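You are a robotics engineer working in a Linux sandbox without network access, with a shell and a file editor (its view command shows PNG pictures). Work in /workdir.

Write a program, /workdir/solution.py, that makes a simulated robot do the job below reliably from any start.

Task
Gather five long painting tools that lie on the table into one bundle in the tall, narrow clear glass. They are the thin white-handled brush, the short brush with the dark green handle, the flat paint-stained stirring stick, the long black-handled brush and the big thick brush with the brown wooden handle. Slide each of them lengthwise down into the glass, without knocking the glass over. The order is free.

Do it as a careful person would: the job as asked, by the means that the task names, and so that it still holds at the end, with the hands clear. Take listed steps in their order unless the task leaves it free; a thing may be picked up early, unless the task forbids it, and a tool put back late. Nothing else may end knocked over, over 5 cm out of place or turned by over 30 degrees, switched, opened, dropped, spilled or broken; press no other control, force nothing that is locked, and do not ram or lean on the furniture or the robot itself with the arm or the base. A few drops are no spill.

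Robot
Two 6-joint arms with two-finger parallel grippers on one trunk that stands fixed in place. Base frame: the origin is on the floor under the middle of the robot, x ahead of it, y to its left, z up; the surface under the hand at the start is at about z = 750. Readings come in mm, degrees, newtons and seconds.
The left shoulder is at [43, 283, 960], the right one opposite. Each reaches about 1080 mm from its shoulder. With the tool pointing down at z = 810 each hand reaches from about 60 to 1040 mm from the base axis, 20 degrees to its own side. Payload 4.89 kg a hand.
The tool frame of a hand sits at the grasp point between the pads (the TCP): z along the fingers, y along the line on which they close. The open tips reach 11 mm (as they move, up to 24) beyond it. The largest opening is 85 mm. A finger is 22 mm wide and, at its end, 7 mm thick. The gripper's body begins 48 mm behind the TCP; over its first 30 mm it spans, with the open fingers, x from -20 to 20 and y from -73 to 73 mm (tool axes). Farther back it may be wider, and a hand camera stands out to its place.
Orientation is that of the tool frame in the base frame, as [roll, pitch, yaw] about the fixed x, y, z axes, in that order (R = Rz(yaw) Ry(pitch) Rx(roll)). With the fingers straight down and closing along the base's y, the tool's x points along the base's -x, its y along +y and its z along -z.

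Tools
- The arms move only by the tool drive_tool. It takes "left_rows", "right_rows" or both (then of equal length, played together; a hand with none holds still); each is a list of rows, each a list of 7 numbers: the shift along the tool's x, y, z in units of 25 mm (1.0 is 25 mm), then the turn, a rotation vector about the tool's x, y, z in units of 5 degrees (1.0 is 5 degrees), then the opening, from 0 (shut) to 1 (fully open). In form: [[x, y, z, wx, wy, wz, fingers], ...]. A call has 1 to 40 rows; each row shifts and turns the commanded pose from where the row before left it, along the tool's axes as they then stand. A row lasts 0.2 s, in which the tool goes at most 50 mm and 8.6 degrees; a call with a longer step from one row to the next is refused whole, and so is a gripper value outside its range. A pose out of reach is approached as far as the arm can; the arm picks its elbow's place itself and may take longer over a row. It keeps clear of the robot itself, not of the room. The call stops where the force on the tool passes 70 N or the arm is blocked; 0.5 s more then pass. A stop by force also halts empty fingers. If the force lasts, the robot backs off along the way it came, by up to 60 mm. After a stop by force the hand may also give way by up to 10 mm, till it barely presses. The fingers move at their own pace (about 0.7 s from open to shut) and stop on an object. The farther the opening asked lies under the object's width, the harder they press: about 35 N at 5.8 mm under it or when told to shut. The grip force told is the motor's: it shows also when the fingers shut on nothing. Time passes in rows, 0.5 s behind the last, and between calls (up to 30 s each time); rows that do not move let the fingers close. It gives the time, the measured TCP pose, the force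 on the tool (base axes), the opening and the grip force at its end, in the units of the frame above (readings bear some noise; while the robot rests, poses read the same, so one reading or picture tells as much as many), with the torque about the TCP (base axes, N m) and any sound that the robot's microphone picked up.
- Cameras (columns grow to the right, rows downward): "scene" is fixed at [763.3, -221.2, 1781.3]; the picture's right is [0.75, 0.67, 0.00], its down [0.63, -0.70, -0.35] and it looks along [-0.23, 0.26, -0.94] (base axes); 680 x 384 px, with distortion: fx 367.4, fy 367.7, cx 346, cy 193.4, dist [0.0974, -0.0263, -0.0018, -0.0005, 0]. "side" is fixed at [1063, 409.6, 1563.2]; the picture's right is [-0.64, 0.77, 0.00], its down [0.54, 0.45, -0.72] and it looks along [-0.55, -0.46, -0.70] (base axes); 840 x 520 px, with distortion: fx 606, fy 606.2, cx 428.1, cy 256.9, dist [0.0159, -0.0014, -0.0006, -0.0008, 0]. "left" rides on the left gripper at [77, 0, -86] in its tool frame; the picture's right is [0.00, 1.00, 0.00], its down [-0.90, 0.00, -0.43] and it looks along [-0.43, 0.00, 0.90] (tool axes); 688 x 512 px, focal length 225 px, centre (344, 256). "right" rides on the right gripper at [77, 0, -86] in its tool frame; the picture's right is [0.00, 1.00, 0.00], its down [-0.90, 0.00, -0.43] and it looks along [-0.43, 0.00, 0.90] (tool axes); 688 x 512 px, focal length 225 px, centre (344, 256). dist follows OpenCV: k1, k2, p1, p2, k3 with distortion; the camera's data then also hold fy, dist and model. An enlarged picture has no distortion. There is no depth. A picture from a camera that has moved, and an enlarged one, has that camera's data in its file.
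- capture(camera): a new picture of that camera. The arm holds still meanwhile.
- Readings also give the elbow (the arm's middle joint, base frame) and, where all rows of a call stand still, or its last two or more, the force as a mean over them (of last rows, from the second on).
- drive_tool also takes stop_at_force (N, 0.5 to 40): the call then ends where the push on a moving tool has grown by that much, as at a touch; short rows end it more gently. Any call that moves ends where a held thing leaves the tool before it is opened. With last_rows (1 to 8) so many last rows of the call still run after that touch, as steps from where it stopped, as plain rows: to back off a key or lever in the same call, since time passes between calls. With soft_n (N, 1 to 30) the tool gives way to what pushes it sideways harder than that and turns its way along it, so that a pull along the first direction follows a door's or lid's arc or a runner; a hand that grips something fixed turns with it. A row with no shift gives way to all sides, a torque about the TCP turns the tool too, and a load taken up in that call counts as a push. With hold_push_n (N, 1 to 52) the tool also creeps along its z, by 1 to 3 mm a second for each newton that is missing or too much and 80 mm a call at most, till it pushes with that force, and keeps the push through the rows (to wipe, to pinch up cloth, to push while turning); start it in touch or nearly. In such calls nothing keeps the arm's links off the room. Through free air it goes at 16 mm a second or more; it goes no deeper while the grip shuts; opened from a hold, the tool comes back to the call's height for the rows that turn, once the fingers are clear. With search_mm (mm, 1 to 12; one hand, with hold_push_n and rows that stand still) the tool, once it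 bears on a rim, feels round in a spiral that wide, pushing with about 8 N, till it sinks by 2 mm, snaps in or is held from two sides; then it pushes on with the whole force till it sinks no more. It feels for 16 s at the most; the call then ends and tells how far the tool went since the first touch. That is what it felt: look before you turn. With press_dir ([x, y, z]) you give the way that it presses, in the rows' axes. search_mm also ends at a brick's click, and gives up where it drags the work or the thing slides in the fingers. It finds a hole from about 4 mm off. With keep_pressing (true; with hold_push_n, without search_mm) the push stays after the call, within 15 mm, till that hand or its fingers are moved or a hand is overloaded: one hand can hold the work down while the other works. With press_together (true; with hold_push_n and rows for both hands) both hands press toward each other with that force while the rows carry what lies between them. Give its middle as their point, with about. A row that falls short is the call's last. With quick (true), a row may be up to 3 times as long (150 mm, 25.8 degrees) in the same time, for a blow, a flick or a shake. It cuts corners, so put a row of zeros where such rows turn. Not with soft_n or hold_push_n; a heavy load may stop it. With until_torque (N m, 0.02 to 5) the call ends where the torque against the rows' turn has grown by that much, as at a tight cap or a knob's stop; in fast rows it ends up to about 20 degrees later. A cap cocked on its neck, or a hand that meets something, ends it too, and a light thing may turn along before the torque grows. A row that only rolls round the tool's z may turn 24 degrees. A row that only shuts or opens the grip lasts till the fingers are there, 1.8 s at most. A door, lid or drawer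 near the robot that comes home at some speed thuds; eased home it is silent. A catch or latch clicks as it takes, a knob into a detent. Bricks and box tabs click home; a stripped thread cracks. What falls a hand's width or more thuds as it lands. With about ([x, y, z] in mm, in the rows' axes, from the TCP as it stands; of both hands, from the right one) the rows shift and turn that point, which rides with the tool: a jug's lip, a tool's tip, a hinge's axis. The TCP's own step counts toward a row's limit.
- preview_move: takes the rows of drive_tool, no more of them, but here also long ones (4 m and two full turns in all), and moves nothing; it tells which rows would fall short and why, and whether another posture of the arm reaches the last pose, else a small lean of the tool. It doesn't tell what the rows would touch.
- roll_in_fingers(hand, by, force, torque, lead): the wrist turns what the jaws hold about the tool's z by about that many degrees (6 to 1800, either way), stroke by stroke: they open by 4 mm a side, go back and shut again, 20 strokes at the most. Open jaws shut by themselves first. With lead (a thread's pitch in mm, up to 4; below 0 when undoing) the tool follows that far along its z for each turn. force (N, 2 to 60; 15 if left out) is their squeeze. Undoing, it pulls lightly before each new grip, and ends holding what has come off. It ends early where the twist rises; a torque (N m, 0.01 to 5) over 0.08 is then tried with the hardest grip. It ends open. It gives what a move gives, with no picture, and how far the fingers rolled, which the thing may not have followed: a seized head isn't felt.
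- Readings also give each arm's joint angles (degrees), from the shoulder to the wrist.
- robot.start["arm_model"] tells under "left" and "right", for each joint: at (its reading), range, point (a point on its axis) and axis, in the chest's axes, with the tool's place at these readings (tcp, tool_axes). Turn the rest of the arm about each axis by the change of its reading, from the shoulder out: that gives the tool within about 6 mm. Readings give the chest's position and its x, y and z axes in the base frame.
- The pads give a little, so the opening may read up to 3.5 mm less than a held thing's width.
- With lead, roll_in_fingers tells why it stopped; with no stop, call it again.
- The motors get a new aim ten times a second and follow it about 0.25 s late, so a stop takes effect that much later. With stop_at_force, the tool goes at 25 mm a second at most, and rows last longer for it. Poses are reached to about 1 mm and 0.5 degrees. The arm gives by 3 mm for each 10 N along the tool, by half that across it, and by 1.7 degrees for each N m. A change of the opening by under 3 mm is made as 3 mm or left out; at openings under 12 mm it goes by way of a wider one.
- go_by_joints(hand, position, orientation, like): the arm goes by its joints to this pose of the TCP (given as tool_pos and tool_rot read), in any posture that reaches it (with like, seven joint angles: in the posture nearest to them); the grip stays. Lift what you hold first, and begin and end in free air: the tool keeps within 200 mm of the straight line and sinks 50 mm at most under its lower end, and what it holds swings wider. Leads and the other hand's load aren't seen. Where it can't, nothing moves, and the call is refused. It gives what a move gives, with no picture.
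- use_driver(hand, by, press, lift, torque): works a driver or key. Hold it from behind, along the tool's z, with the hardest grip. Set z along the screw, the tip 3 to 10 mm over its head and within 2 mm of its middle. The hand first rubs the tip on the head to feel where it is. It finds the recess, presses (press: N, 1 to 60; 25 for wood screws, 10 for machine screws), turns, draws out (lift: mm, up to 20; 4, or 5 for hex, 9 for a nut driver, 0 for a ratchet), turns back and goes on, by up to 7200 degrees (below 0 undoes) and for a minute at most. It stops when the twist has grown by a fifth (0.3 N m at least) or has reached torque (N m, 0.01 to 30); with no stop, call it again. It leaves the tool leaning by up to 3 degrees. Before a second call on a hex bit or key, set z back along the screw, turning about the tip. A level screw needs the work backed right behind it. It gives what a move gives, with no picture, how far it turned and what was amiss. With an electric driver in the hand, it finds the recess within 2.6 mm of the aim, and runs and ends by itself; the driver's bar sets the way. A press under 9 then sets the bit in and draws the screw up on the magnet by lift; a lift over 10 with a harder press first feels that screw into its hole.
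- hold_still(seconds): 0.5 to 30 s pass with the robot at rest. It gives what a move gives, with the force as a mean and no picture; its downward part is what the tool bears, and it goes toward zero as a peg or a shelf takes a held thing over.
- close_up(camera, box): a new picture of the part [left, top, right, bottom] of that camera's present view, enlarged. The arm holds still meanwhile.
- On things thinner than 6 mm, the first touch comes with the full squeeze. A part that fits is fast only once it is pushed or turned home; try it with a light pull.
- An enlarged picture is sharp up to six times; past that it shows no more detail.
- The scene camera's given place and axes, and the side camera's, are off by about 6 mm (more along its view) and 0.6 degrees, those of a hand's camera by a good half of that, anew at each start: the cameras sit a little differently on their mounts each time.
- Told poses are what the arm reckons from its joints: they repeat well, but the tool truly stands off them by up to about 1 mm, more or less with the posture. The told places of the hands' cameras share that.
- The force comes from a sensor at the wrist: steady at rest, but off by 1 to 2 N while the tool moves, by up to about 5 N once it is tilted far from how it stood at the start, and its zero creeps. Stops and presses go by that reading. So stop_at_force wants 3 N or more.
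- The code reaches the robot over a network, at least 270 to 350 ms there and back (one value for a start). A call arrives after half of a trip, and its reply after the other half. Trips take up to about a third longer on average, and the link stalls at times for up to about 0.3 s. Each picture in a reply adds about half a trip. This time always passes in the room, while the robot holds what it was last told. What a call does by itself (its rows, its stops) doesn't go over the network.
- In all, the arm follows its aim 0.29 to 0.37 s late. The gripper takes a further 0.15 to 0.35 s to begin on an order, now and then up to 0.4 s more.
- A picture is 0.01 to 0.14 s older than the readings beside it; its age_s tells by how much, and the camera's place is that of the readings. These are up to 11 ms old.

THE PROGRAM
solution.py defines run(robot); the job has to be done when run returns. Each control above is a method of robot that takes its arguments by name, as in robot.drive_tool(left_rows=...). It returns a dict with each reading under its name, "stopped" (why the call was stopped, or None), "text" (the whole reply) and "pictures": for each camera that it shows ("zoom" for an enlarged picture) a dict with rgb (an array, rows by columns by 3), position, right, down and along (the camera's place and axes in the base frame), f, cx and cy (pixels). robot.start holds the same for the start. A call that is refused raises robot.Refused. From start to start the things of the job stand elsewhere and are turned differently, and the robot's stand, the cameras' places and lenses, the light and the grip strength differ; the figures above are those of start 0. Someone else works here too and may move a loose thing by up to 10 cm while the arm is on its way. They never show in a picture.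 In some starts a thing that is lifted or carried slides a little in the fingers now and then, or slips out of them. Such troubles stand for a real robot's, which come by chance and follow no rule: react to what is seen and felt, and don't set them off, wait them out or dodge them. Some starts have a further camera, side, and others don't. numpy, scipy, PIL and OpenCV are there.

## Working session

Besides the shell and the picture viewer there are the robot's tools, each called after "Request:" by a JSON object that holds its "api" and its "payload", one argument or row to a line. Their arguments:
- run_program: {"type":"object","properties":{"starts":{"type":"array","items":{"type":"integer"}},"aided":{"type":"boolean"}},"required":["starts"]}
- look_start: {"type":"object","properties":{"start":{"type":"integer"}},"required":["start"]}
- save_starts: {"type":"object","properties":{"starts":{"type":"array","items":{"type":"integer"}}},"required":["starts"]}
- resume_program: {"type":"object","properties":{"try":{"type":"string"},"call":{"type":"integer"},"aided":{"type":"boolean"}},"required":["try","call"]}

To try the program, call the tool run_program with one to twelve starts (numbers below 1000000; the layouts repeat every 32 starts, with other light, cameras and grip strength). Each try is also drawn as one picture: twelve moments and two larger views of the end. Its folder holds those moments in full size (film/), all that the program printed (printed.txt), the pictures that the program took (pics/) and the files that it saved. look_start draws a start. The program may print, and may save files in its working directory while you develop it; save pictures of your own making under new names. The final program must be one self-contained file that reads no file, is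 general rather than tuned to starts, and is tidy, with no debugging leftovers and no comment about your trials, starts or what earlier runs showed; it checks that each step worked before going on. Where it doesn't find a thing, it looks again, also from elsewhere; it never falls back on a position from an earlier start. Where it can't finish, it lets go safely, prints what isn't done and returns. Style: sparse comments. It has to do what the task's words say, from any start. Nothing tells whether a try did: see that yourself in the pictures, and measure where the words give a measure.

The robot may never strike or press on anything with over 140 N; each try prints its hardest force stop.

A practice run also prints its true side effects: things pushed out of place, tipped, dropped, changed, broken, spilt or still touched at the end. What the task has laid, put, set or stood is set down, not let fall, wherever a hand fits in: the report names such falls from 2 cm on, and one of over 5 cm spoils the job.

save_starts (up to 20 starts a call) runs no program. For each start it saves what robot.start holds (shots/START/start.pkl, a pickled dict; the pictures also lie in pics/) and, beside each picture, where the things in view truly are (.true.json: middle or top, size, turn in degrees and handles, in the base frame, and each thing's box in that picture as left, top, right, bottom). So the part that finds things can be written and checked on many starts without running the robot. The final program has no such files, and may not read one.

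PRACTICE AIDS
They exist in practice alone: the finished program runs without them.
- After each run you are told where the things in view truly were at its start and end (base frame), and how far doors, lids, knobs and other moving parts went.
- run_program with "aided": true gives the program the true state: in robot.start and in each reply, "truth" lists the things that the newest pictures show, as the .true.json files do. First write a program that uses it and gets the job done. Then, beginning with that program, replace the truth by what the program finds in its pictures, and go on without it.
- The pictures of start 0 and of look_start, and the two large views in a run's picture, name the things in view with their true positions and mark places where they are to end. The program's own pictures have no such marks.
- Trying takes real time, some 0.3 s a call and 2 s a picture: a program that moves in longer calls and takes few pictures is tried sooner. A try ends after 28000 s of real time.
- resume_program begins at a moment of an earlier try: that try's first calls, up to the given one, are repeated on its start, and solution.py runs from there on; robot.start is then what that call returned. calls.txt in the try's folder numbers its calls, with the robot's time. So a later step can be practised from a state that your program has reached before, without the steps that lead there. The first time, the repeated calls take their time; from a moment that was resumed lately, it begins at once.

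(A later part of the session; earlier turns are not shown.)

View /workdir/pics/m.png

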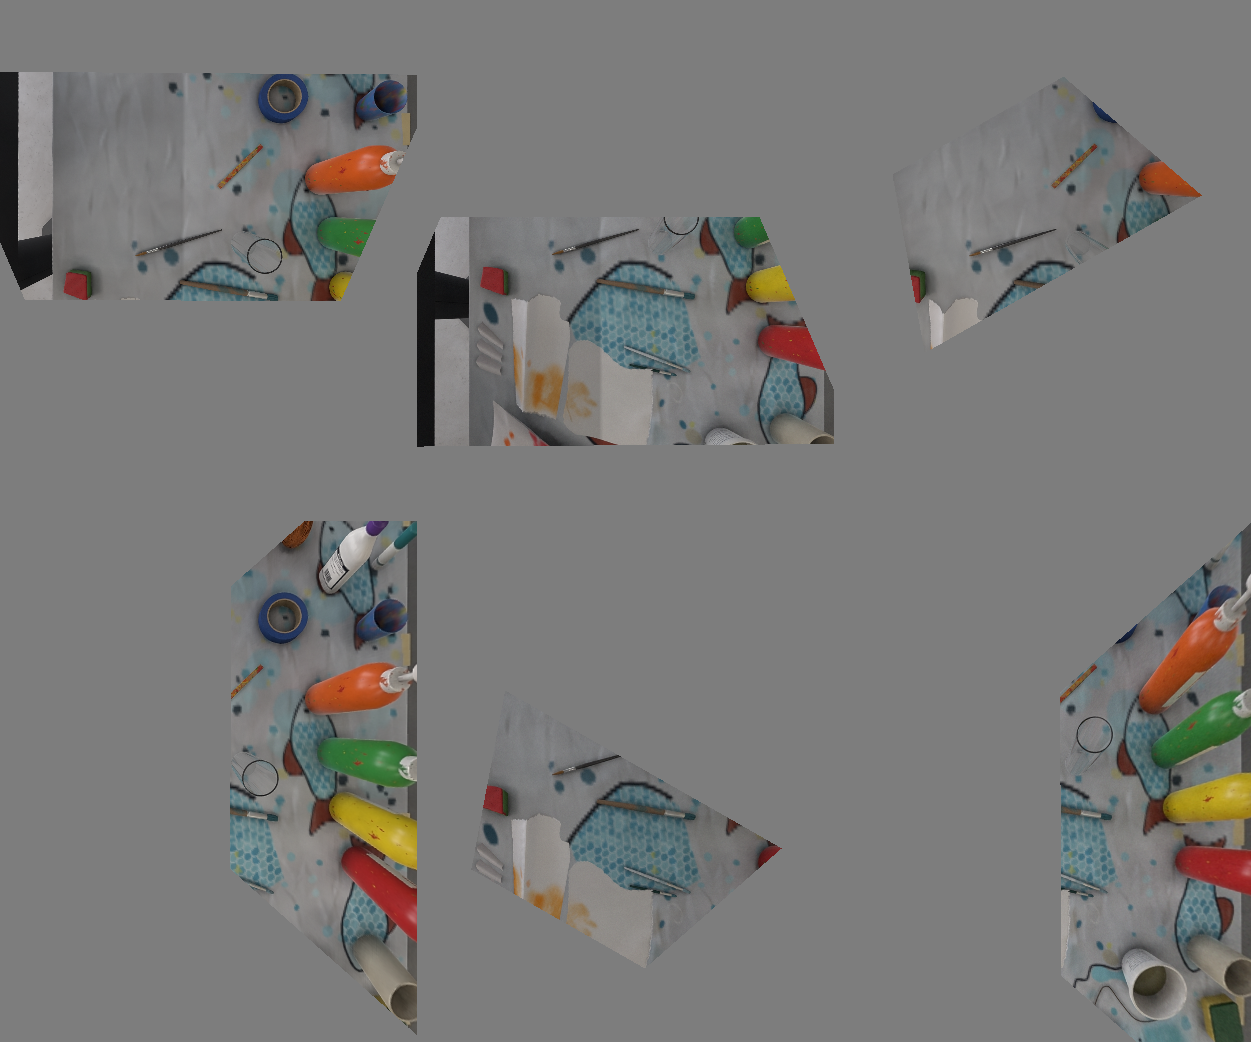

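```bash
cd /workdir/dev && ls && wc -l p?_*.py && cat build.sh && cat p0_head.py p1_view.py
```

```text
build.sh
cal.pkl
data.py
dbg.py
ed.py
ex1.py
ex2.py
fake.py
ff.sh
kin.py
old
p0_head.py
p1_view.py
p2_find.py
p3_arm.py
p4_plan.py
p5_job.py
shim.py
stats.py
t.py
t2.py
t_bot.py
t_cal.py
t_cal2.py
t_col.py
t_find.py
t_fine.py
t_in.py
t_mos.py
t_plan.py
t_prof.py
t_rim.py
util.py
   59 p0_head.py
  184 p1_view.py
  136 p2_find.py
  129 p3_arm.py
  251 p4_plan.py
  362 p5_job.py
 1121 total
#!/bin/bash
cd /workdir/dev
cat p0_head.py p1_view.py p2_find.py p3_arm.py p4_plan.py p5_job.py > /workdir/solution.py
[ "$1" = dev ] && cat shim.py >> /workdir/solution.py
python -c "import ast;ast.parse(open('/workdir/solution.py').read())"; wc -l /workdir/solution.py
"""Stands five painting tools, handle first, in a tall glass.

One hand picks a tool up near its head and slides it into the glass. The other hand's camera
watches from the side and measures the rim and the way the tool sits in the fingers.
Lengths are in mm, angles in degrees, poses are (position, rotation matrix) in the base frame.
"""
from collections import namedtuple
from functools import lru_cache
from itertools import combinations, product, starmap, takewhile

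import cv2
import numpy as np
from scipy.optimize import least_squares
from scipy.spatial.distance import cdist
from scipy.spatial.transform import Rotation

X, Y, UP = np.eye(3)
TABLE = 750.0
AREA = (130, 1090, -440, 620)

RIM, RIM_LINE, GLASS_FLOOR = TABLE + 150, TABLE + 147, TABLE + 14
GLASS_OUTER, GLASS_INNER, RIM_RADIUS = 32.0, 28.0, 30.5
BOTTLE_TOP = TABLE + 270
MAST_X, BAR_X, BAR_TOP = -88.0, 175.0, 820.0

CAMERA_AT = np.array([77.0, 0.0, -86.0])
CAMERA_AXES = np.array([[0, -0.9026, -0.4305], [1, 0, 0], [0, -0.4305, 0.9026]])
FOCAL, WIDTH, HEIGHT, CLEAR_ROWS = 225.3, 688, 512, 282
FINGER_TIP, FINGER_HALF, MAX_OPENING = 24.5, 11.0, 85.0


def unit(v):
    return v / np.linalg.norm(v)


def turn(axis, degrees):
    return Rotation.from_rotvec(np.radians(degrees) * np.asarray(axis, float)).as_matrix()


def heading(degrees):
    return np.array([np.cos(np.radians(degrees)), np.sin(np.radians(degrees)), 0.0])


def bearing(v):
    return np.degrees(np.arctan2(v[1], v[0]))


def wrap(degrees):
    return (degrees + 180) % 360 - 180


def at_height(p, z):
    return np.array([p[0], p[1], z])


def frame(z, x_hint):
    x = unit(x_hint - z * (x_hint @ z))
    return np.column_stack([x, np.cross(z, x), z])


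# ---------------------------------------------------------------- pictures

class Camera:
    """A hand camera's colour balance and its true seat on the mount."""

    def __init__(self):
        self.seat = np.zeros(6)
        self.gain = np.ones(3)


class Shot:
    """Pictures that one camera took from one pose."""

    def __init__(self, camera, pictures, screens=np.empty((0, 4))):
        self.camera, self.pictures, self.screens = camera, pictures, screens
        first = pictures[0]
        self.told = (np.array(first["position"], float),
                     np.column_stack([first["right"], first["down"], first["along"]]))

    def past(self, spheres):
        """The same shot, without what these spheres (centre, radius) cover."""
        return Shot(self.camera, self.pictures, spheres)

    def pose(self, seat=None):
        seat = self.camera.seat if seat is None else seat
        p, R = self.told
        return p + R @ seat[:3], R @ turn(seat[3:], 1)

    def rays(self, points):
        p, R = self.pose()
        return (points - p) @ R

    def weights(self, picture):
        """Each pixel's distance from the border, the camera's own fingers and the screens."""
        f, centre = picture["f"], (picture["cx"], picture["cy"])
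        clear = np.zeros(picture["rgb"].shape[:2], np.uint8)
        clear[1:-1, 1:-1] = 1
        clear[max(0, int(centre[1] + f * (CLEAR_ROWS - HEIGHT / 2) / FOCAL)):] = 0
        for ray, radius in zip(self.rays(self.screens[:, :3]), self.screens[:, 3]):
            if ray[2] > radius + 10:
                spot = np.int32(f * ray[:2] / ray[2] + centre).tolist()
                cv2.circle(clear, spot, int(f * radius / ray[2]) + 1, 0, -1)
        return cv2.distanceTransform(clear, cv2.DIST_L1, 3)

    def sample(self, points):
        """Colours at a grid of points, with the tablecloth's grey as 1, and where they are seen."""
        ray = self.rays(points).astype(np.float32)
        depth = np.maximum(ray[..., 2], 1)
        total = np.full(depth.shape, 1e-6, np.float32)
        image = np.dstack([total] * 3)
        for picture in self.pictures:
            rgb = np.float32(picture["rgb"] * self.camera.gain)
            rgb /= np.clip(np.median(greys(rgb[::4, ::4])), 0.75, 1.3)
            col = np.float32(picture["f"] * ray[..., 0] / depth + picture["cx"] - 0.5)
            row = np.float32(picture["f"] * ray[..., 1] / depth + picture["cy"] - 0.5)
            weight = (depth > 1) * cv2.remap(self.weights(picture), col, row, cv2.INTER_NEAREST)
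            image += weight[..., None] * cv2.remap(rgb, col, row, cv2.INTER_LINEAR)
            total += weight
        return image / total[..., None], total > 0.5


class Plane:
    """A grid of points in a plane, on which shots are seen true to scale."""

    def __init__(self, centre, half_size, step, across=X, down=Y):
        self.centre, self.half_size, self.across, self.down = centre, np.array(half_size), across, down
        counts = np.int32(self.half_size / step)
        self.pixel = np.column_stack([across, down]) * step
        self.origin = centre - self.pixel @ counts
        self.size = tuple(int(n) for n in 2 * counts + 1)

    @classmethod
    def table(cls, z, step):
        x0, x1, y0, y1 = AREA
        return cls(np.array([(x0 + x1) / 2, (y0 + y1) / 2, z]), ((x1 - x0) / 2, (y1 - y0) / 2), step)

    def point(self, col, row):
        return self.origin + np.stack([col, row], axis=-1) @ self.pixel.T

    def points(self):
        return self.point(*np.meshgrid(*map(np.arange, self.size)))

    def turned(self, degrees, step):
        c, s, _ = heading(degrees)
        return Plane(self.centre, np.abs([[c, s], [s, c]]) @ self.half_size, step,
                     c * self.across + s * self.down, c * self.down - s * self.across)

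    def redraw(self, image, source):
        matrix = np.linalg.pinv(source.pixel) @ np.column_stack([self.pixel, self.origin - source.origin])
        return cv2.warpAffine(image, matrix, self.size, flags=cv2.INTER_LINEAR | cv2.WARP_INVERSE_MAP)


def mosaic(shots, plane):
    points = plane.points()
    image, seen = shots[0].sample(points)
    for shot in shots[1:]:
        more, also = shot.sample(points)
        image[~seen] = more[~seen]
        seen |= also
    return image, seen


def shrink(mask, pixels):
    return cv2.erode(np.uint8(mask), np.ones((2 * pixels + 1,) * 2, np.uint8), borderValue=0) > 0


def blur(image, sigma):
    return cv2.GaussianBlur(image, (0, 0), sigma)


def peak(score):
    """Column and row of a score map's highest point, finer than its grid."""
    row, col = np.unravel_index(np.argmax(score), score.shape)

    def vertex(line, i):
        if not 0 < i < len(line) - 1:
            return float(i)
        a, b, c = line[i - 1:i + 2]
        return i + (a - c) / (2 * min(a - 2 * b + c, -1e-9))

    return vertex(score[row], col), vertex(score[:, col], row)


def greys(image):
    """The pixels that are neither coloured nor dark."""
    colours = image.reshape(-1, 3).astype(float)
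    level = colours.mean(axis=1)
    plain = (np.ptp(colours, axis=1) < 0.2 * level) & (level > 0.6 * np.percentile(level, 80))
    return colours[plain] if plain.mean() > 0.02 else colours


def balance(shot):
    shot.camera.gain = 1 / np.median(np.vstack([greys(p["rgb"][::4, ::4]) for p in shot.pictures]), axis=0)


def tones(image):
    """Lightness, redness and yellowness on a log scale."""
    mix = np.float32([[1 / 3, 1 / 3, 1 / 3], [1, -1, 0], [0.5, 0.5, -1]])
    return cv2.transform(np.log(np.float32(image) + 0.1) - np.float32(np.log(1.1)), mix)


def table_matches(a, b, plane, half=14, reach=13):
    """Spots of the table's pattern, as the rays on which two shots see them."""
    views = []
    for shot in (a, b):
        image, seen = shot.sample(plane.points())
        grey = tones(image)[..., 0]
        views.append((blur(grey, 1.2) - blur(grey, 8), seen))
    (first, seen_a), (second, seen_b) = views
    usable = shrink(seen_a, half + 4) & shrink(seen_b, half + reach)
    corners = cv2.goodFeaturesToTrack(first, 150, 0.01, 12, mask=np.uint8(usable), blockSize=11)
    pairs = []
    for col, row in [] if corners is None else corners[:, 0].astype(int):
        window = lambda im, r: im[row - r:row + r + 1, col - r:col + r + 1]
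        score = cv2.matchTemplate(window(second, half + reach), window(first, half), cv2.TM_CCOEFF_NORMED)
        if score.max() > 0.85:
            dx, dy = peak(score)
            pairs.append((plane.point(col, row), plane.point(col + dx - reach, row + dy - reach)))
    pairs = np.reshape(pairs, (-1, 2, 3))
    return a.rays(pairs[:, 0]), b.rays(pairs[:, 1])


def calibrate(cameras, shots):
    """Finds the seats at which all shots agree on where the table's pattern lies."""
    plane = Plane.table(TABLE, 1.5)
    matches = [(a, b, *table_matches(a, b, plane)) for a, b in combinations(shots, 2)]
    spread = np.tile([3, 3, 3, 0.35, 0.35, 0.35], len(cameras))

    def on_table(shot, rays, seats):
        p, R = shot.pose(seats.reshape(-1, 6)[cameras.index(shot.camera)])
        d = rays @ R.T
        return p[:2] + d[:, :2] * (TABLE - p[2]) / d[:, 2:]

    def misfit(seats):
        gaps = [on_table(a, ra, seats) - on_table(b, rb, seats) for a, b, ra, rb in matches]
        return np.concatenate([np.vstack(gaps).ravel(), 0.5 * seats / spread])

    seats = np.zeros(len(spread))
    for scale in (3.0, 1.0, 0.5):
        seats = least_squares(misfit, seats, loss="cauchy", f_scale=scale, x_scale=spread).x
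    for camera, seat in zip(cameras, seats.reshape(-1, 6)):
        camera.seat = seat
```

```bash
cd /workdir/dev && cat p2_find.py
```

```text
# ---------------------------------------------------------------- finding things

Part = namedtuple("Part", "length width tone")
Kind = namedtuple("Kind", "name length height sure tilt grips parts")
Sighting = namedtuple("Sighting", "score foot axis")

METAL = (-0.03, 0.01, 0.05)
# Parts run from the foot of the handle to the head, grips are distances from the foot, and a match
# counts from the score `sure` on. Shorter tools go in first, so that the hand stays above the bundle.
KINDS = [
    Kind("green brush", 122, 3, 0.34, 30, (106, 100), (
        Part(76, 5.5, (-1.05, -0.39, -0.14)), Part(30, 6, METAL), Part(16, 6, (-0.52, -0.31, -0.2)))),
    Kind("stirring stick", 150, 3, 0.43, 10, (142, 130, 115), (
        Part(150, 12, (-0.42, 0.38, 0.6)),)),
    Kind("white brush", 179, 3, 0.46, 10, (150, 138, 125), (
        Part(40, 5.5, (0.05, -0.02, -0.01)), Part(72, 7, (0, -0.04, -0.03)), Part(44, 6.6, METAL),
        Part(23, 6, (-0.26, -0.16, -0.11)))),
    Kind("black brush", 225, 5, 0.36, 10, (175, 190, 162, 150, 135), (
        Part(72, 3.7, (-0.68, 0.03, 0.03)), Part(93, 7.5, (-0.85, 0.03, 0.03)), Part(31, 6.5, METAL),
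        Part(29, 5, (-0.68, 0.31, 0.63)))),
    Kind("big wooden brush", 247, 6, 0.44, 20, (195, 212, 178, 160, 140), (
        Part(84, 11, (-0.44, 0.18, 0.29)), Part(84, 14, (-0.49, 0.05, 0.15)), Part(51, 13.5, METAL),
        Part(28, 15, (-0.7, -0.41, -0.26)))),
]
UNSEEN, HELD_SURE, RIM_SURE = 0.2, 0.28, 0.33


def likeness(tone, wanted):
    spread = np.float32([0.5, *(0.13 + 0.35 * np.abs(wanted[1:]))])
    return np.exp(-0.5 * (((tone - np.float32(wanted)) / spread) ** 2).sum(axis=2))


def stripe(tone, gap):
    """How far each pixel stands out, in the same way, from the two that lie `gap` rows away."""
    above = cv2.subtract(tone, np.roll(tone, gap, axis=0))
    below = -np.roll(above, -gap, axis=0)
    dot = lambda a, b: cv2.transform(a * b, np.ones((1, 3), np.float32))
    return np.maximum(dot(above, below), 0) / cv2.sqrt(np.maximum(dot(above, above), dot(below, below)) + 1e-6)


def match(kind, image, seen, plane, angles, step):
    """The best place and direction of a tool in a plane's image."""
    tone = blur(tones(image), 0.7)
    seen = np.float32(shrink(seen, 3))
    layers = np.dstack([tone, seen] + [likeness(tone, part.tone) * seen for part in kind.parts])
    ends = np.int32(np.cumsum([0, 12] + [part.length for part in kind.parts] + [12]) / step[0] + 0.5)
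    gaps = [int((part.width / 2 + 2.3) / step[1] + 0.5) for part in kind.parts]
    faints = [0.1 + 0.1 * float(np.linalg.norm(part.tone)) for part in kind.parts]
    best = Sighting(0.0, plane.centre, plane.across)
    for angle in angles:
        view = plane.turned(angle, step)
        count = view.size[0] - ends[-1]
        if count < 1:
            continue
        turned = cv2.split(view.redraw(layers, plane))
        smooth = cv2.blur(cv2.merge(turned[:3]), (int(10 / step[0]) | 1, 1))
        hidden = UNSEEN * (1 - turned[3])
        stripes = {gap: stripe(smooth, gap) for gap in set(gaps)}
        sums = [np.cumsum(alike * stripes[gap] / (stripes[gap] + faint) + hidden, axis=1)
                for alike, gap, faint in zip(turned[4:], gaps, faints)]
        spans = [s[:, b:b + count] - s[:, a:a + count] for s, a, b in zip([sums[0], *sums, sums[-1]], ends, ends[1:])]
        score = blur(sum(spans[1:-1]) - spans[0] - spans[-1], 0.8) * step[0] / kind.length
        if score.max() > best.score:
            col, row = peak(score)
            best = Sighting(score.max(), view.point(col + ends[1] + 0.5, row), view.across)
    return best


def plane_round(kind, guess, normal, shift, swing, step):
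    """The piece of a plane in which a tool lies if it is shifted and swung this far from a guess."""
    half_size = (kind.length / 2 + 14 + shift, 12 + shift + kind.length / 2 * np.sin(np.radians(swing)))
    return Plane(guess.foot + guess.axis * kind.length / 2, half_size, step, guess.axis, np.cross(normal, guess.axis))


def refine(kind, shot, guess, normal=UP):
    plane = plane_round(kind, guess, normal, 10, 3, 0.5)
    return match(kind, *shot.sample(plane.points()), plane, np.arange(-3, 3.1, 0.3), (1, 0.5))


def find_lying(kind, shots, plane):
    rough = match(kind, *mosaic(shots, plane), plane, np.arange(0, 360, 2.5), (5, 1.4))
    return max((refine(kind, shot, rough) for shot in shots), key=lambda found: found.score)


def find_raised(kind, shot, guess, normal, shift, swing):
    plane = plane_round(kind, guess, normal, shift, swing, 0.8)
    rough = match(kind, *shot.sample(plane.points()), plane, np.arange(-swing, swing + 1, 2), (3, 1))
    return refine(kind, shot, rough, normal)


def find_standing(kind, shot, glass):
    upright = Sighting(0.0, at_height(glass, GLASS_FLOOR), UP)
    return find_raised(kind, shot, upright, unit(at_height(shot.pose()[0] - glass, 0)), 15, 20)


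def rim_scores(shot, plane):
    """For each point, how much of a thin dark ring lies round it, and how much of that ring is seen."""
    image, seen = shot.sample(plane.points())
    light, seen = blur(tones(image)[..., 0], 0.6), np.float32(shrink(seen, 5))
    total, share = 0, 0
    for angle in range(0, 360, 10):
        def at(source, radius):
            ring = Plane(plane.centre + radius * heading(angle), plane.half_size, 1)
            return ring.redraw(source, plane)

        dark = np.maximum(np.minimum(at(light, RIM_RADIUS - 4), at(light, RIM_RADIUS + 4)) - at(light, RIM_RADIUS), 0)
        visible = at(seen, RIM_RADIUS)
        total, share = total + visible * dark / (dark + 0.15) / 36, share + visible / 36
    return total, share


def find_rim(shots, plane):
    scores, shares = zip(*(rim_scores(shot, plane) for shot in shots))
    score = blur(sum(scores), 1) / np.maximum(sum(shares), min(len(shots), 1.5))
    return at_height(plane.point(*peak(score)), RIM) if score.max() > RIM_SURE else None


def find_bottles(shots):
    """The distance to where all shots see a vivid colour at all heights, as a function of x and y."""
    vivid = views = 0
    for shot, height in product(shots, (10, 30, 50, 70)):
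        image, seen = shot.sample(Plane.table(TABLE + height, 4).points())
        vivid += seen & (np.linalg.norm(tones(image)[..., 1:], axis=2) > 0.55)
        views += seen
    solid = np.uint8((vivid > 0.85 * views) & (views >= 3))
    solid = cv2.morphologyEx(solid, cv2.MORPH_OPEN, cv2.getStructuringElement(cv2.MORPH_ELLIPSE, (11, 11)))
    distance = 4 * cv2.distanceTransform(1 - solid, cv2.DIST_L2, 5)
    plane = Plane.table(TABLE, 4)

    def distance_at(x, y):
        col, row = np.clip(np.int32((np.c_[x, y] - plane.origin[:2]) / 4 + 0.5), 0, np.subtract(plane.size, 1)).T
        return distance[row, col]

    return distance_at
```

```bash
cd /workdir/dev && cat p3_arm.py p4_plan.py
```

```text
# ---------------------------------------------------------------- arms

Pose = namedtuple("Pose", "p R")
PARKED = np.array([-25.0, -10, 90, 80, 90, 0])


@lru_cache
def hand_points(opening):
    """Points that fill the fingers, their linkage and the camera, in the tool frame."""
    points = []
    for z in np.arange(FINGER_TIP, -90, -5):
        thick = np.interp(z, [-20, -13], [20, FINGER_HALF])
        wide = np.interp(z, [-65, -20, -13, 17, 20], [67, *(opening / 2 + np.array([27, 12.5, 12.5, 6.5]))])
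        points += product(np.linspace(-thick, thick, 5), np.linspace(-wide, wide, 13), [z])
    points += product((-55, -43, -31, 44, 55, 66, 77, 88, 99), (-15, -5, 5, 15), (-118, -106, -94, -82))
    return np.array(points)


class Arm:
    """Kinematics, shape and present state of one arm."""

    def __init__(self, name, start):
        model = start["arm_model"][name]
        points, axes = np.array(model["point"]), np.array(model["axis"])
        in_plane = lambda v: np.linalg.norm(np.cross(v, axes[1]))
        self.name, self.side, self.camera = name, -axes[0][2], Camera()
        self.base = points[0] + start["chest position"]
        self.upper, self.fore = in_plane(points[3] - points[1]), in_plane(points[4] - points[3])
        self.offset = (points[5] - points[0]) @ axes[1]
        self.neck = (points[6] - points[5]) @ axes[5] * self.side
        self.hand = (points[5] - model["tcp"]) @ axes[6] * self.side
        self.limits = np.array([(-120, 120), (-60, 90), (18, 152), (-55, 235), (22, 158), (-168, 168)])
        self.opening, self.grip = MAX_OPENING, None
        self.read(start)
        self.aim = self.pose

    def read(self, reply):
        told = lambda key: np.array(reply[f"{self.name}_{key}"], float)
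        self.pose = Pose(told("tool_pos"), Rotation.from_euler("xyz", told("tool_rot"), degrees=True).as_matrix())
        self.q, self.width = np.delete(told("joint angles"), 2), float(told("gripper_width"))

    def shape(self, q):
        """The tool's pose at these joint angles, and spheres (centre, radius) that cover the arm."""
        out = heading(-self.side * q[0])
        n = np.cross(UP, out)
        along = lambda degrees: np.sin(np.radians(degrees)) * out + np.cos(np.radians(degrees)) * UP
        pitch = q[1] + q[2] - q[3]
        elbow = self.base + self.upper * along(q[1])
        first = elbow + self.fore * along(q[1] + q[2])
        second = first + self.offset * n
        neck = along(pitch + 90)
        third = second + self.neck * neck
        R = (turn(self.side * neck, q[4] - 90) @ turn(n, pitch) @ np.column_stack([-out, n, -UP])
             @ turn(UP, -self.side * q[5]))
        p, z = third + self.hand * R[:, 2], R[:, 2]
        links = [(self.base + self.offset * n, elbow + self.offset * n, 66, 6), (elbow, first, 52, 7),
                 (first, second, 48, 3), (second - 20 * neck, third, 48, 3), (third - 20 * z, p - 125 * z, 46, 4)]
        spheres = [np.c_[np.linspace(a, b, count), np.full(count, radius)] for a, b, radius, count in links]
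        return Pose(p, R), np.vstack(spheres)

    def joints(self, pose):
        """The joint angles for a pose with the elbow up, or None where it is out of easy reach."""
        p, R = pose
        z = R[:, 2]
        wrist = p - self.hand * z - self.base
        if np.hypot(*wrist[:2]) < abs(self.offset) + 20:
            return None
        swing = bearing(wrist) - np.degrees(np.arcsin(self.offset / np.hypot(*wrist[:2])))
        out, n = heading(swing), heading(swing + 90)
        pitch = np.arctan2(-z @ out, -z[2])
        neck = np.cos(pitch) * out - np.sin(pitch) * UP
        r, h = (wrist - self.neck * neck) @ np.column_stack([out, UP])
        cosine = (r * r + h * h - self.upper**2 - self.fore**2) / (2 * self.upper * self.fore)
        bend = np.arccos(np.clip(cosine, -1, 1))
        lift = np.arctan2(r, h) - np.arctan2(self.fore * np.sin(bend), self.upper + self.fore * cosine)
        tilt, roll = np.arcsin(np.clip(z @ n, -1, 1)), np.arctan2(neck @ R[:, 1], -neck @ R[:, 0])
        q = np.degrees([-self.side * np.radians(swing), lift, bend, lift + bend - pitch,
                        np.pi / 2 + self.side * tilt, -self.side * roll])
        return q if np.all((self.limits[:, 0] < q) & (q < self.limits[:, 1])) else None


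def raised(q, degrees):
    """The same posture, swung up and back about the shoulder."""
    return q - degrees * np.array([0, 1, 0, 1, 0, 0])


def shifted(pose, by):
    return Pose(pose.p + by, pose.R)


def ways_up(arm, q):
    """Postures by which the hand may leave this one: at once, with a swing of the shoulder, or straight up."""
    straight = (arm.joints(shifted(arm.shape(q)[0], height * UP)) for height in (60, 120, 180))
    return [[q], [q, raised(q, 12)], [q, raised(q, 28)], [q, *takewhile(lambda step: step is not None, straight)]]


def joint_steps(corners):
    return np.vstack([np.linspace(a, b, int(np.abs((b - a) * [2, 2, 2, 1, 1, 1]).max() / 5) + 2)[1:]
                      for a, b in zip(corners, corners[1:])])


def camera_pose(eye, forward, side):
    """The tool pose that has the camera at `eye`, on that side of fingers that point forward."""
    R = frame(unit(forward), side)
    return Pose(eye - R @ CAMERA_AT, R)


def turn_between(a, b):
    return Rotation.from_matrix(a.R.T @ b.R).as_rotvec(degrees=True)


def between(a, b, share):
    return Pose(a.p + share * (b.p - a.p), a.R @ turn(turn_between(a, b), share))


def steps_between(a, b, step):
    count = int(max(np.linalg.norm(b.p - a.p) / step, np.linalg.norm(turn_between(a, b)) / 7)) + 1
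    return [between(a, b, (i + 1) / count) for i in range(count)]


def nearest_on(legs, point):
    poses = [pose for a, b in legs for pose in steps_between(a, b, 0.25)]
    return min(poses, key=lambda pose: np.linalg.norm(pose.p - point))


def row_between(a, b, opening):
    return np.r_[(b.p - a.p) @ a.R / 25, turn_between(a, b) / 5, opening / MAX_OPENING].tolist()


# ---------------------------------------------------------------- planning

# A grip is a tool's foot and axis in the frame of the hand that holds it.
Grip = namedtuple("Grip", "kind foot axis")
Pick = namedtuple("Pick", "arm reach tilt roll flip")
Insertion = namedtuple("Insertion", "way above entry inside seated")
Plan = namedtuple("Plan", "cost seen pick spot")
NO_PLAN = Plan(np.inf, None, None, None)
ENTRY, LOOK_HEIGHT, BACK_OFF, AWKWARD = 16.0, 100.0, 60.0, 14.0


def cheapest(*options):
    return min(options, key=lambda option: option[0])


def axis_points(kind, placed, count=20):
    return placed.foot + np.outer(np.linspace(0, kind.length, count), placed.axis)


def offset(kind, a, b):
    return np.linalg.norm(axis_points(kind, a, 2) - axis_points(kind, b, 2), axis=1).max()


def opening_for(kind):
    return 1.4 * max(part.width for part in kind.parts[:3]) + 9


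def grasp_pose(kind, pick, seen):
    """Fingertips on the table round the tool; the hand tilts towards its head and rolls aside."""
    roll = 2.1 * kind.height * pick.roll
    up = turn(seen.axis, roll) @ UP
    c, s, _ = heading(pick.tilt)
    z, x = -c * up - s * seen.axis, s * up - c * seen.axis
    depth = kind.height - (opening_for(kind) / 2 + 6.5) * abs(heading(roll)[1])
    corner = at_height(seen.foot, TABLE + kind.height) + pick.reach * seen.axis - depth * up
    return Pose(corner - FINGER_TIP * z + FINGER_HALF * np.sign(pick.tilt) * x, frame(z, pick.flip * x))


def grip_of(kind, seen, pose):
    return Grip(kind, (seen.foot - pose.p) @ pose.R, seen.axis @ pose.R)


def held_at(grip, pose):
    return Sighting(1.0, pose.p + pose.R @ grip.foot, pose.R @ grip.axis)


def standing_pose(grip, foot, way, lean):
    """The hand's pose that stands the held tool on `foot`, leaning away from the hand."""
    c, s, _ = heading(lean)
    R = frame(c * UP + s * way, way) @ frame(grip.axis, np.eye(3)[2]).T
    return Pose(foot - R @ grip.foot, R)


def backed_off(pose):
    return shifted(pose, -BACK_OFF * pose.R[:, 2])


def shunned(pick, tried):
    """A cost that grows with each failure of this grasp or this arm."""
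    return 0.6 * len(tried) * sum((pick == other) + (pick.arm is other.arm) for other in tried)


def sphere_gap(a, b):
    return (cdist(a[:, :3], b[:, :3]) - a[:, 3:] - b[:, 3]).min()


class Scene:
    """What is known of the table, and the moves that fit in."""

    def __init__(self, arms):
        self.arms, self.glass = arms, None
        self.bottles = lambda x, y: 0 * x
        self.lying, self.gathered, self.work_area = {}, [], []
        self.worker = self.lean = None

    def other(self, arm):
        return self.arms[arm is self.arms[0]]

    def top(self):
        return max([RIM] + [GLASS_FLOOR + kind.length for kind in self.gathered])

    def bundle(self):
        """Spheres that cover the tools in the glass."""
        return np.reshape([(*at_height(self.glass, z), GLASS_INNER + 0.3 * max(z - RIM, 0))
                           for z in np.arange(self.top(), GLASS_FLOOR, -15) if self.gathered], (-1, 4))

    def body(self, arm, q, opening, grip=None):
        """Spheres for the arm's links, and for its hand with what it holds."""
        (p, R), links = arm.shape(q)
        hand = np.pad(hand_points(round(opening)), ((0, 0), (0, 1)))
        if grip:
            hand = np.vstack([hand, np.c_[axis_points(grip.kind, grip, 60), np.full(60, 7)]])
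        return links, np.c_[p + hand[:, :3] @ R.T, hand[:, 3]]

    def apart(self, arm, q, other_q, grip=None):
        """The gap between the arms."""
        bodies = self.body(arm, q, 50, grip), self.body(self.other(arm), other_q, 50)
        return sphere_gap(*(np.vstack([links, hand[::-12] + [0, 0, 0, 15]]) for links, hand in bodies)) - 35

    def clearance(self, arm, q, opening, grip=None, at_mouth=False):
        """The least gap from the arm to itself, to the robot's stand and to the things on the table."""
        if q is None:
            return -np.inf
        links, hand = self.body(arm, q, opening, grip)
        x, y, z, radius = np.vstack([links[8:], hand]).T

        def gap(aside, top):
            outside = np.hypot(np.maximum(aside, 0), np.maximum(z - top, 0))
            return (np.where(outside > 0, outside, np.maximum(aside, z - top)) - radius).min()

        stand = (gap(np.hypot(x - MAST_X, y) - np.interp(z, (1250, 1450), (40, 150)), np.inf), gap(x - BAR_X, BAR_TOP),
                 gap(np.hypot(x - arm.base[0], np.abs(y) - abs(arm.base[1])) - 100, arm.base[2] + 90))
        gaps = [4 * min(*stand, sphere_gap(links[:13], hand[::-6]) - 18, (links[:, 2] - links[:, 3] - TABLE - 50).min()),
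                gap(self.bottles(x, y) - 12 * (1 + (z > TABLE + 200)), BOTTLE_TOP)]
        if self.glass is not None:
            off = np.hypot(x - self.glass[0], y - self.glass[1])
            gaps.append(gap(np.maximum(off - GLASS_OUTER, (GLASS_INNER - off) * at_mouth), RIM))
            if self.top() > RIM + 20 and not at_mouth:
                gaps.append(gap(off - GLASS_OUTER - 0.3 * np.clip(z - RIM, 0, 100), self.top()))
        return min(gaps)

    def tool_gap(self, kind, points):
        others = [axis_points(other, seen, 80) for other, seen in self.lying.items() if other is not kind]
        return cdist(points, np.vstack(others)).min() if others else np.inf

    def insertion(self, arm, grip, way):
        """Poses that take the foot down the near side of the glass as far as the fingers allow."""
        def pose(aside, z, lean=0):
            return standing_pose(grip, at_height(self.glass - aside * heading(way), z), heading(way), lean)

        def fits(*poses):
            return all(self.clearance(arm, arm.joints(p), opening_for(grip.kind), at_mouth=True) > 3.5 for p in poses)

        upright = [pose(ENTRY, z) for z in (self.top() + 50, RIM + 20, RIM - 30)]
        if not fits(*upright):
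            return None
        near = GLASS_INNER - 4 - grip.kind.parts[0].width / 2
        far = GLASS_INNER - 8 - 6.5 * sum(GLASS_FLOOR + kind.length > RIM for kind in self.gathered)
        for z, lean in product(np.arange(GLASS_FLOOR + 10, RIM - 60, 3), (20, 14, 10, 6)):
            if (RIM - z) * np.tan(np.radians(lean)) < near + far:
                seated = pose(near, z, lean)
                if fits(seated, backed_off(seated)):
                    return Insertion(way, *upright, seated)
        return None

    def best_insertion(self, arm, grip):
        """The cost and poses of the insertion that is easiest and keeps the bundle together."""
        straight = bearing(self.glass - arm.base)
        wanted = straight / 2 if self.lean is None else self.lean
        best = (np.inf, None)
        for way in wanted + np.array(sorted(range(-90, 91, 10), key=abs)):
            cost = abs(way - wanted) / 15 + max(0, abs(wrap(way - straight)) - 35) / 10
            if cost < best[0] and (insertion := self.insertion(arm, grip, way)):
                fall = held_at(grip, insertion.seated).foot[2] - GLASS_FLOOR
                cost += max(0, fall - 15) / 10 + 20 * (fall > 45)
                if cost < best[0] and self.viewpoints(self.other(arm), insertion[1:], way):
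                    best = (cost, insertion)
        return best

    def grasp_cost(self, kind, seen, pick):
        pose, arm, opening = grasp_pose(kind, pick, seen), pick.arm, opening_for(kind)
        qs = [arm.joints(shifted(pose, h * UP)) for h in (0, LOOK_HEIGHT / 2, LOOK_HEIGHT)]
        room = min(self.clearance(arm, q, opening) for q in qs)
        if room < 6 or (apart := min(self.apart(arm, q, PARKED) for q in qs[::2])) < 20:
            return np.inf
        crowding = max(0, 8 - self.tool_gap(kind, pose.p + hand_points(round(opening))[:260] @ pose.R.T))
        strain = max(0, 50 - qs[-1][2]) / 10 + max(0, 120 - apart) / 20
        return max(0, 35 - room) / 4 + crowding + strain + (pick.flip < 0) + 3 * abs(pick.roll)

    def direct_plan(self, kind, seen, tried=()):
        """The grasp with which the tool goes straight into the glass."""
        ends = [seen]
        if len(kind.parts) == 1:
            ends.append(Sighting(seen.score, seen.foot + kind.length * seen.axis, -seen.axis))
        picks = starmap(Pick, product(self.arms, kind.grips, (30, 20, 10, 0), (0, 1, -1), (1, -1)))
        plans = [Plan(self.grasp_cost(kind, end, pick) + abs(kind.grips[0] - pick.reach) / 12
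                      + abs(pick.tilt - kind.tilt) / 8 + (self.other(pick.arm) is self.worker) + shunned(pick, tried),
                      end, pick, None) for end, pick in product(ends, picks)]
        best = NO_PLAN
        for plan in sorted(plans, key=lambda plan: plan.cost):
            if plan.cost < best.cost:
                grip = grip_of(kind, plan.seen, grasp_pose(kind, plan.pick, plan.seen))
                best = cheapest(best, plan._replace(cost=plan.cost + self.best_insertion(plan.pick.arm, grip)[0]))
        return best

    def free_spots(self, kind):
        """Places for a tool among those where the tools lay, the roomiest first."""
        hull, spots = cv2.convexHull(np.float32(self.work_area)[:, :2].copy()), []
        middle = at_height(np.mean(self.work_area, axis=0), TABLE + kind.height)
        for dx, dy, angle in product(range(-150, 151, 50), range(-200, 201, 50), range(0, 360, 30)):
            spot = Sighting(1.0, middle + [dx, dy, 0] - heading(angle) * kind.length / 2, heading(angle))
            line = axis_points(kind, spot)
            inside = min(cv2.pointPolygonTest(hull, tuple(end[:2]), True) for end in line[[0, -1]])
            room = min(np.hypot(*(line - self.glass)[:, :2].T).min() - 90, self.tool_gap(kind, line) - 30)
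            if room > 0:
                spots.append((np.hypot(dx, dy) / 10 - min(room, 60) - 2 * min(inside, 0), spot))
        return [spot for _, spot in sorted(spots, key=lambda s: s[0])]

    def detour_plan(self, kind, seen, tried=()):
        """Any grasp, and a spot to lay the tool on from which it goes in well."""
        reaches = np.arange(15, kind.grips[0], 20)
        picks = starmap(Pick, product(self.arms, reaches, (0, 20, -20, 35, -35), (0, 1, -1), (1, -1)))
        plans = [Plan(self.grasp_cost(kind, seen, pick) + abs(pick.reach - 0.55 * kind.length) / 25
                      + abs(pick.tilt) / 15 + shunned(pick, tried), seen, pick, None) for pick in picks]
        plans = sorted((plan for plan in plans if plan.cost < np.inf), key=lambda plan: plan.cost)
        for plan, spot in product(plans[:6], self.free_spots(kind)[:80] if plans else []):
            if self.grasp_cost(kind, spot, plan.pick) < 2 and self.direct_plan(kind, spot).cost < AWKWARD - 4:
                return plan._replace(cost=plan.cost + AWKWARD - 4, spot=spot)
        return NO_PLAN

    def plan(self, kind, tried=()):
        plan = self.direct_plan(kind, self.lying[kind], tried)
        return plan if plan.cost < AWKWARD else cheapest(plan, self.detour_plan(kind, self.lying[kind], tried))

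    def route(self, arm, goal, slack=0):
        """Joint angles that lead to the goal, high over the table and clear of the other arm."""
        @lru_cache(None)
        def gap(*q):
            apart = self.apart(arm, q, self.other(arm).q, arm.grip)
            return min(self.clearance(arm, q, arm.opening, arm.grip), 3 * (apart + slack))

        ways = [out + back[::-1] for out, back in product(ways_up(arm, arm.q), ways_up(arm, goal))]
        ways += [out + [PARKED] + back[::-1] for out, back in zip(ways_up(arm, arm.q), ways_up(arm, goal))]
        best = (np.inf, None)
        for path in sorted(map(joint_steps, ways), key=len):
            if len(path) < best[0]:
                gaps = np.array([gap(*q) for q in path])
                if gaps.min() >= min(4, gap(*arm.q) - 3):
                    tight = np.maximum(120 - gaps, 0).sum() / 20 + 2 * np.maximum(25 - gaps, 0).sum()
                    best = cheapest(best, (len(path) + tight, path))
        return best[1]

    def viewpoints(self, watcher, poses, way=None):
        """Postures from which the glass is seen past the other arm in these poses, the best first."""
        worker, found = self.other(watcher), []
        busy = [worker.joints(pose) for pose in poses]
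        links = np.vstack([worker.shape(q)[1] for q in busy])
        rings = [(300, 330), (380, 400), (220, 330)] + [(500, 400), (620, 400)] * (way is None)
        for angle, (aside, high) in product(range(0, 360, 15), rings):
            side_on = 1 if way is None else abs(heading(angle - way)[1])
            eye = self.glass + aside * heading(angle) + high * UP
            q = watcher.joints(camera_pose(eye, self.glass + 70 * UP - eye, watcher.base - eye))
            if (q is None or side_on < 0.55 or self.clearance(watcher, q, 30) < 40
                    or min(self.apart(worker, b, q) for b in busy) < 20):
                continue
            hidden = max(0, 50 - sphere_gap(np.c_[np.linspace(eye, self.glass, 12), np.zeros(12)], links))
            found.append((6 * (1 - side_on) + hidden / 10 + abs(aside - 300) / 100
                          + min(1.5, np.abs(q - watcher.q).max() / 5) + abs(q[4] - 90) / 60 + abs(q[0]) / 60, q))
        return [q for _, q in sorted(found, key=lambda f: f[0])]
```

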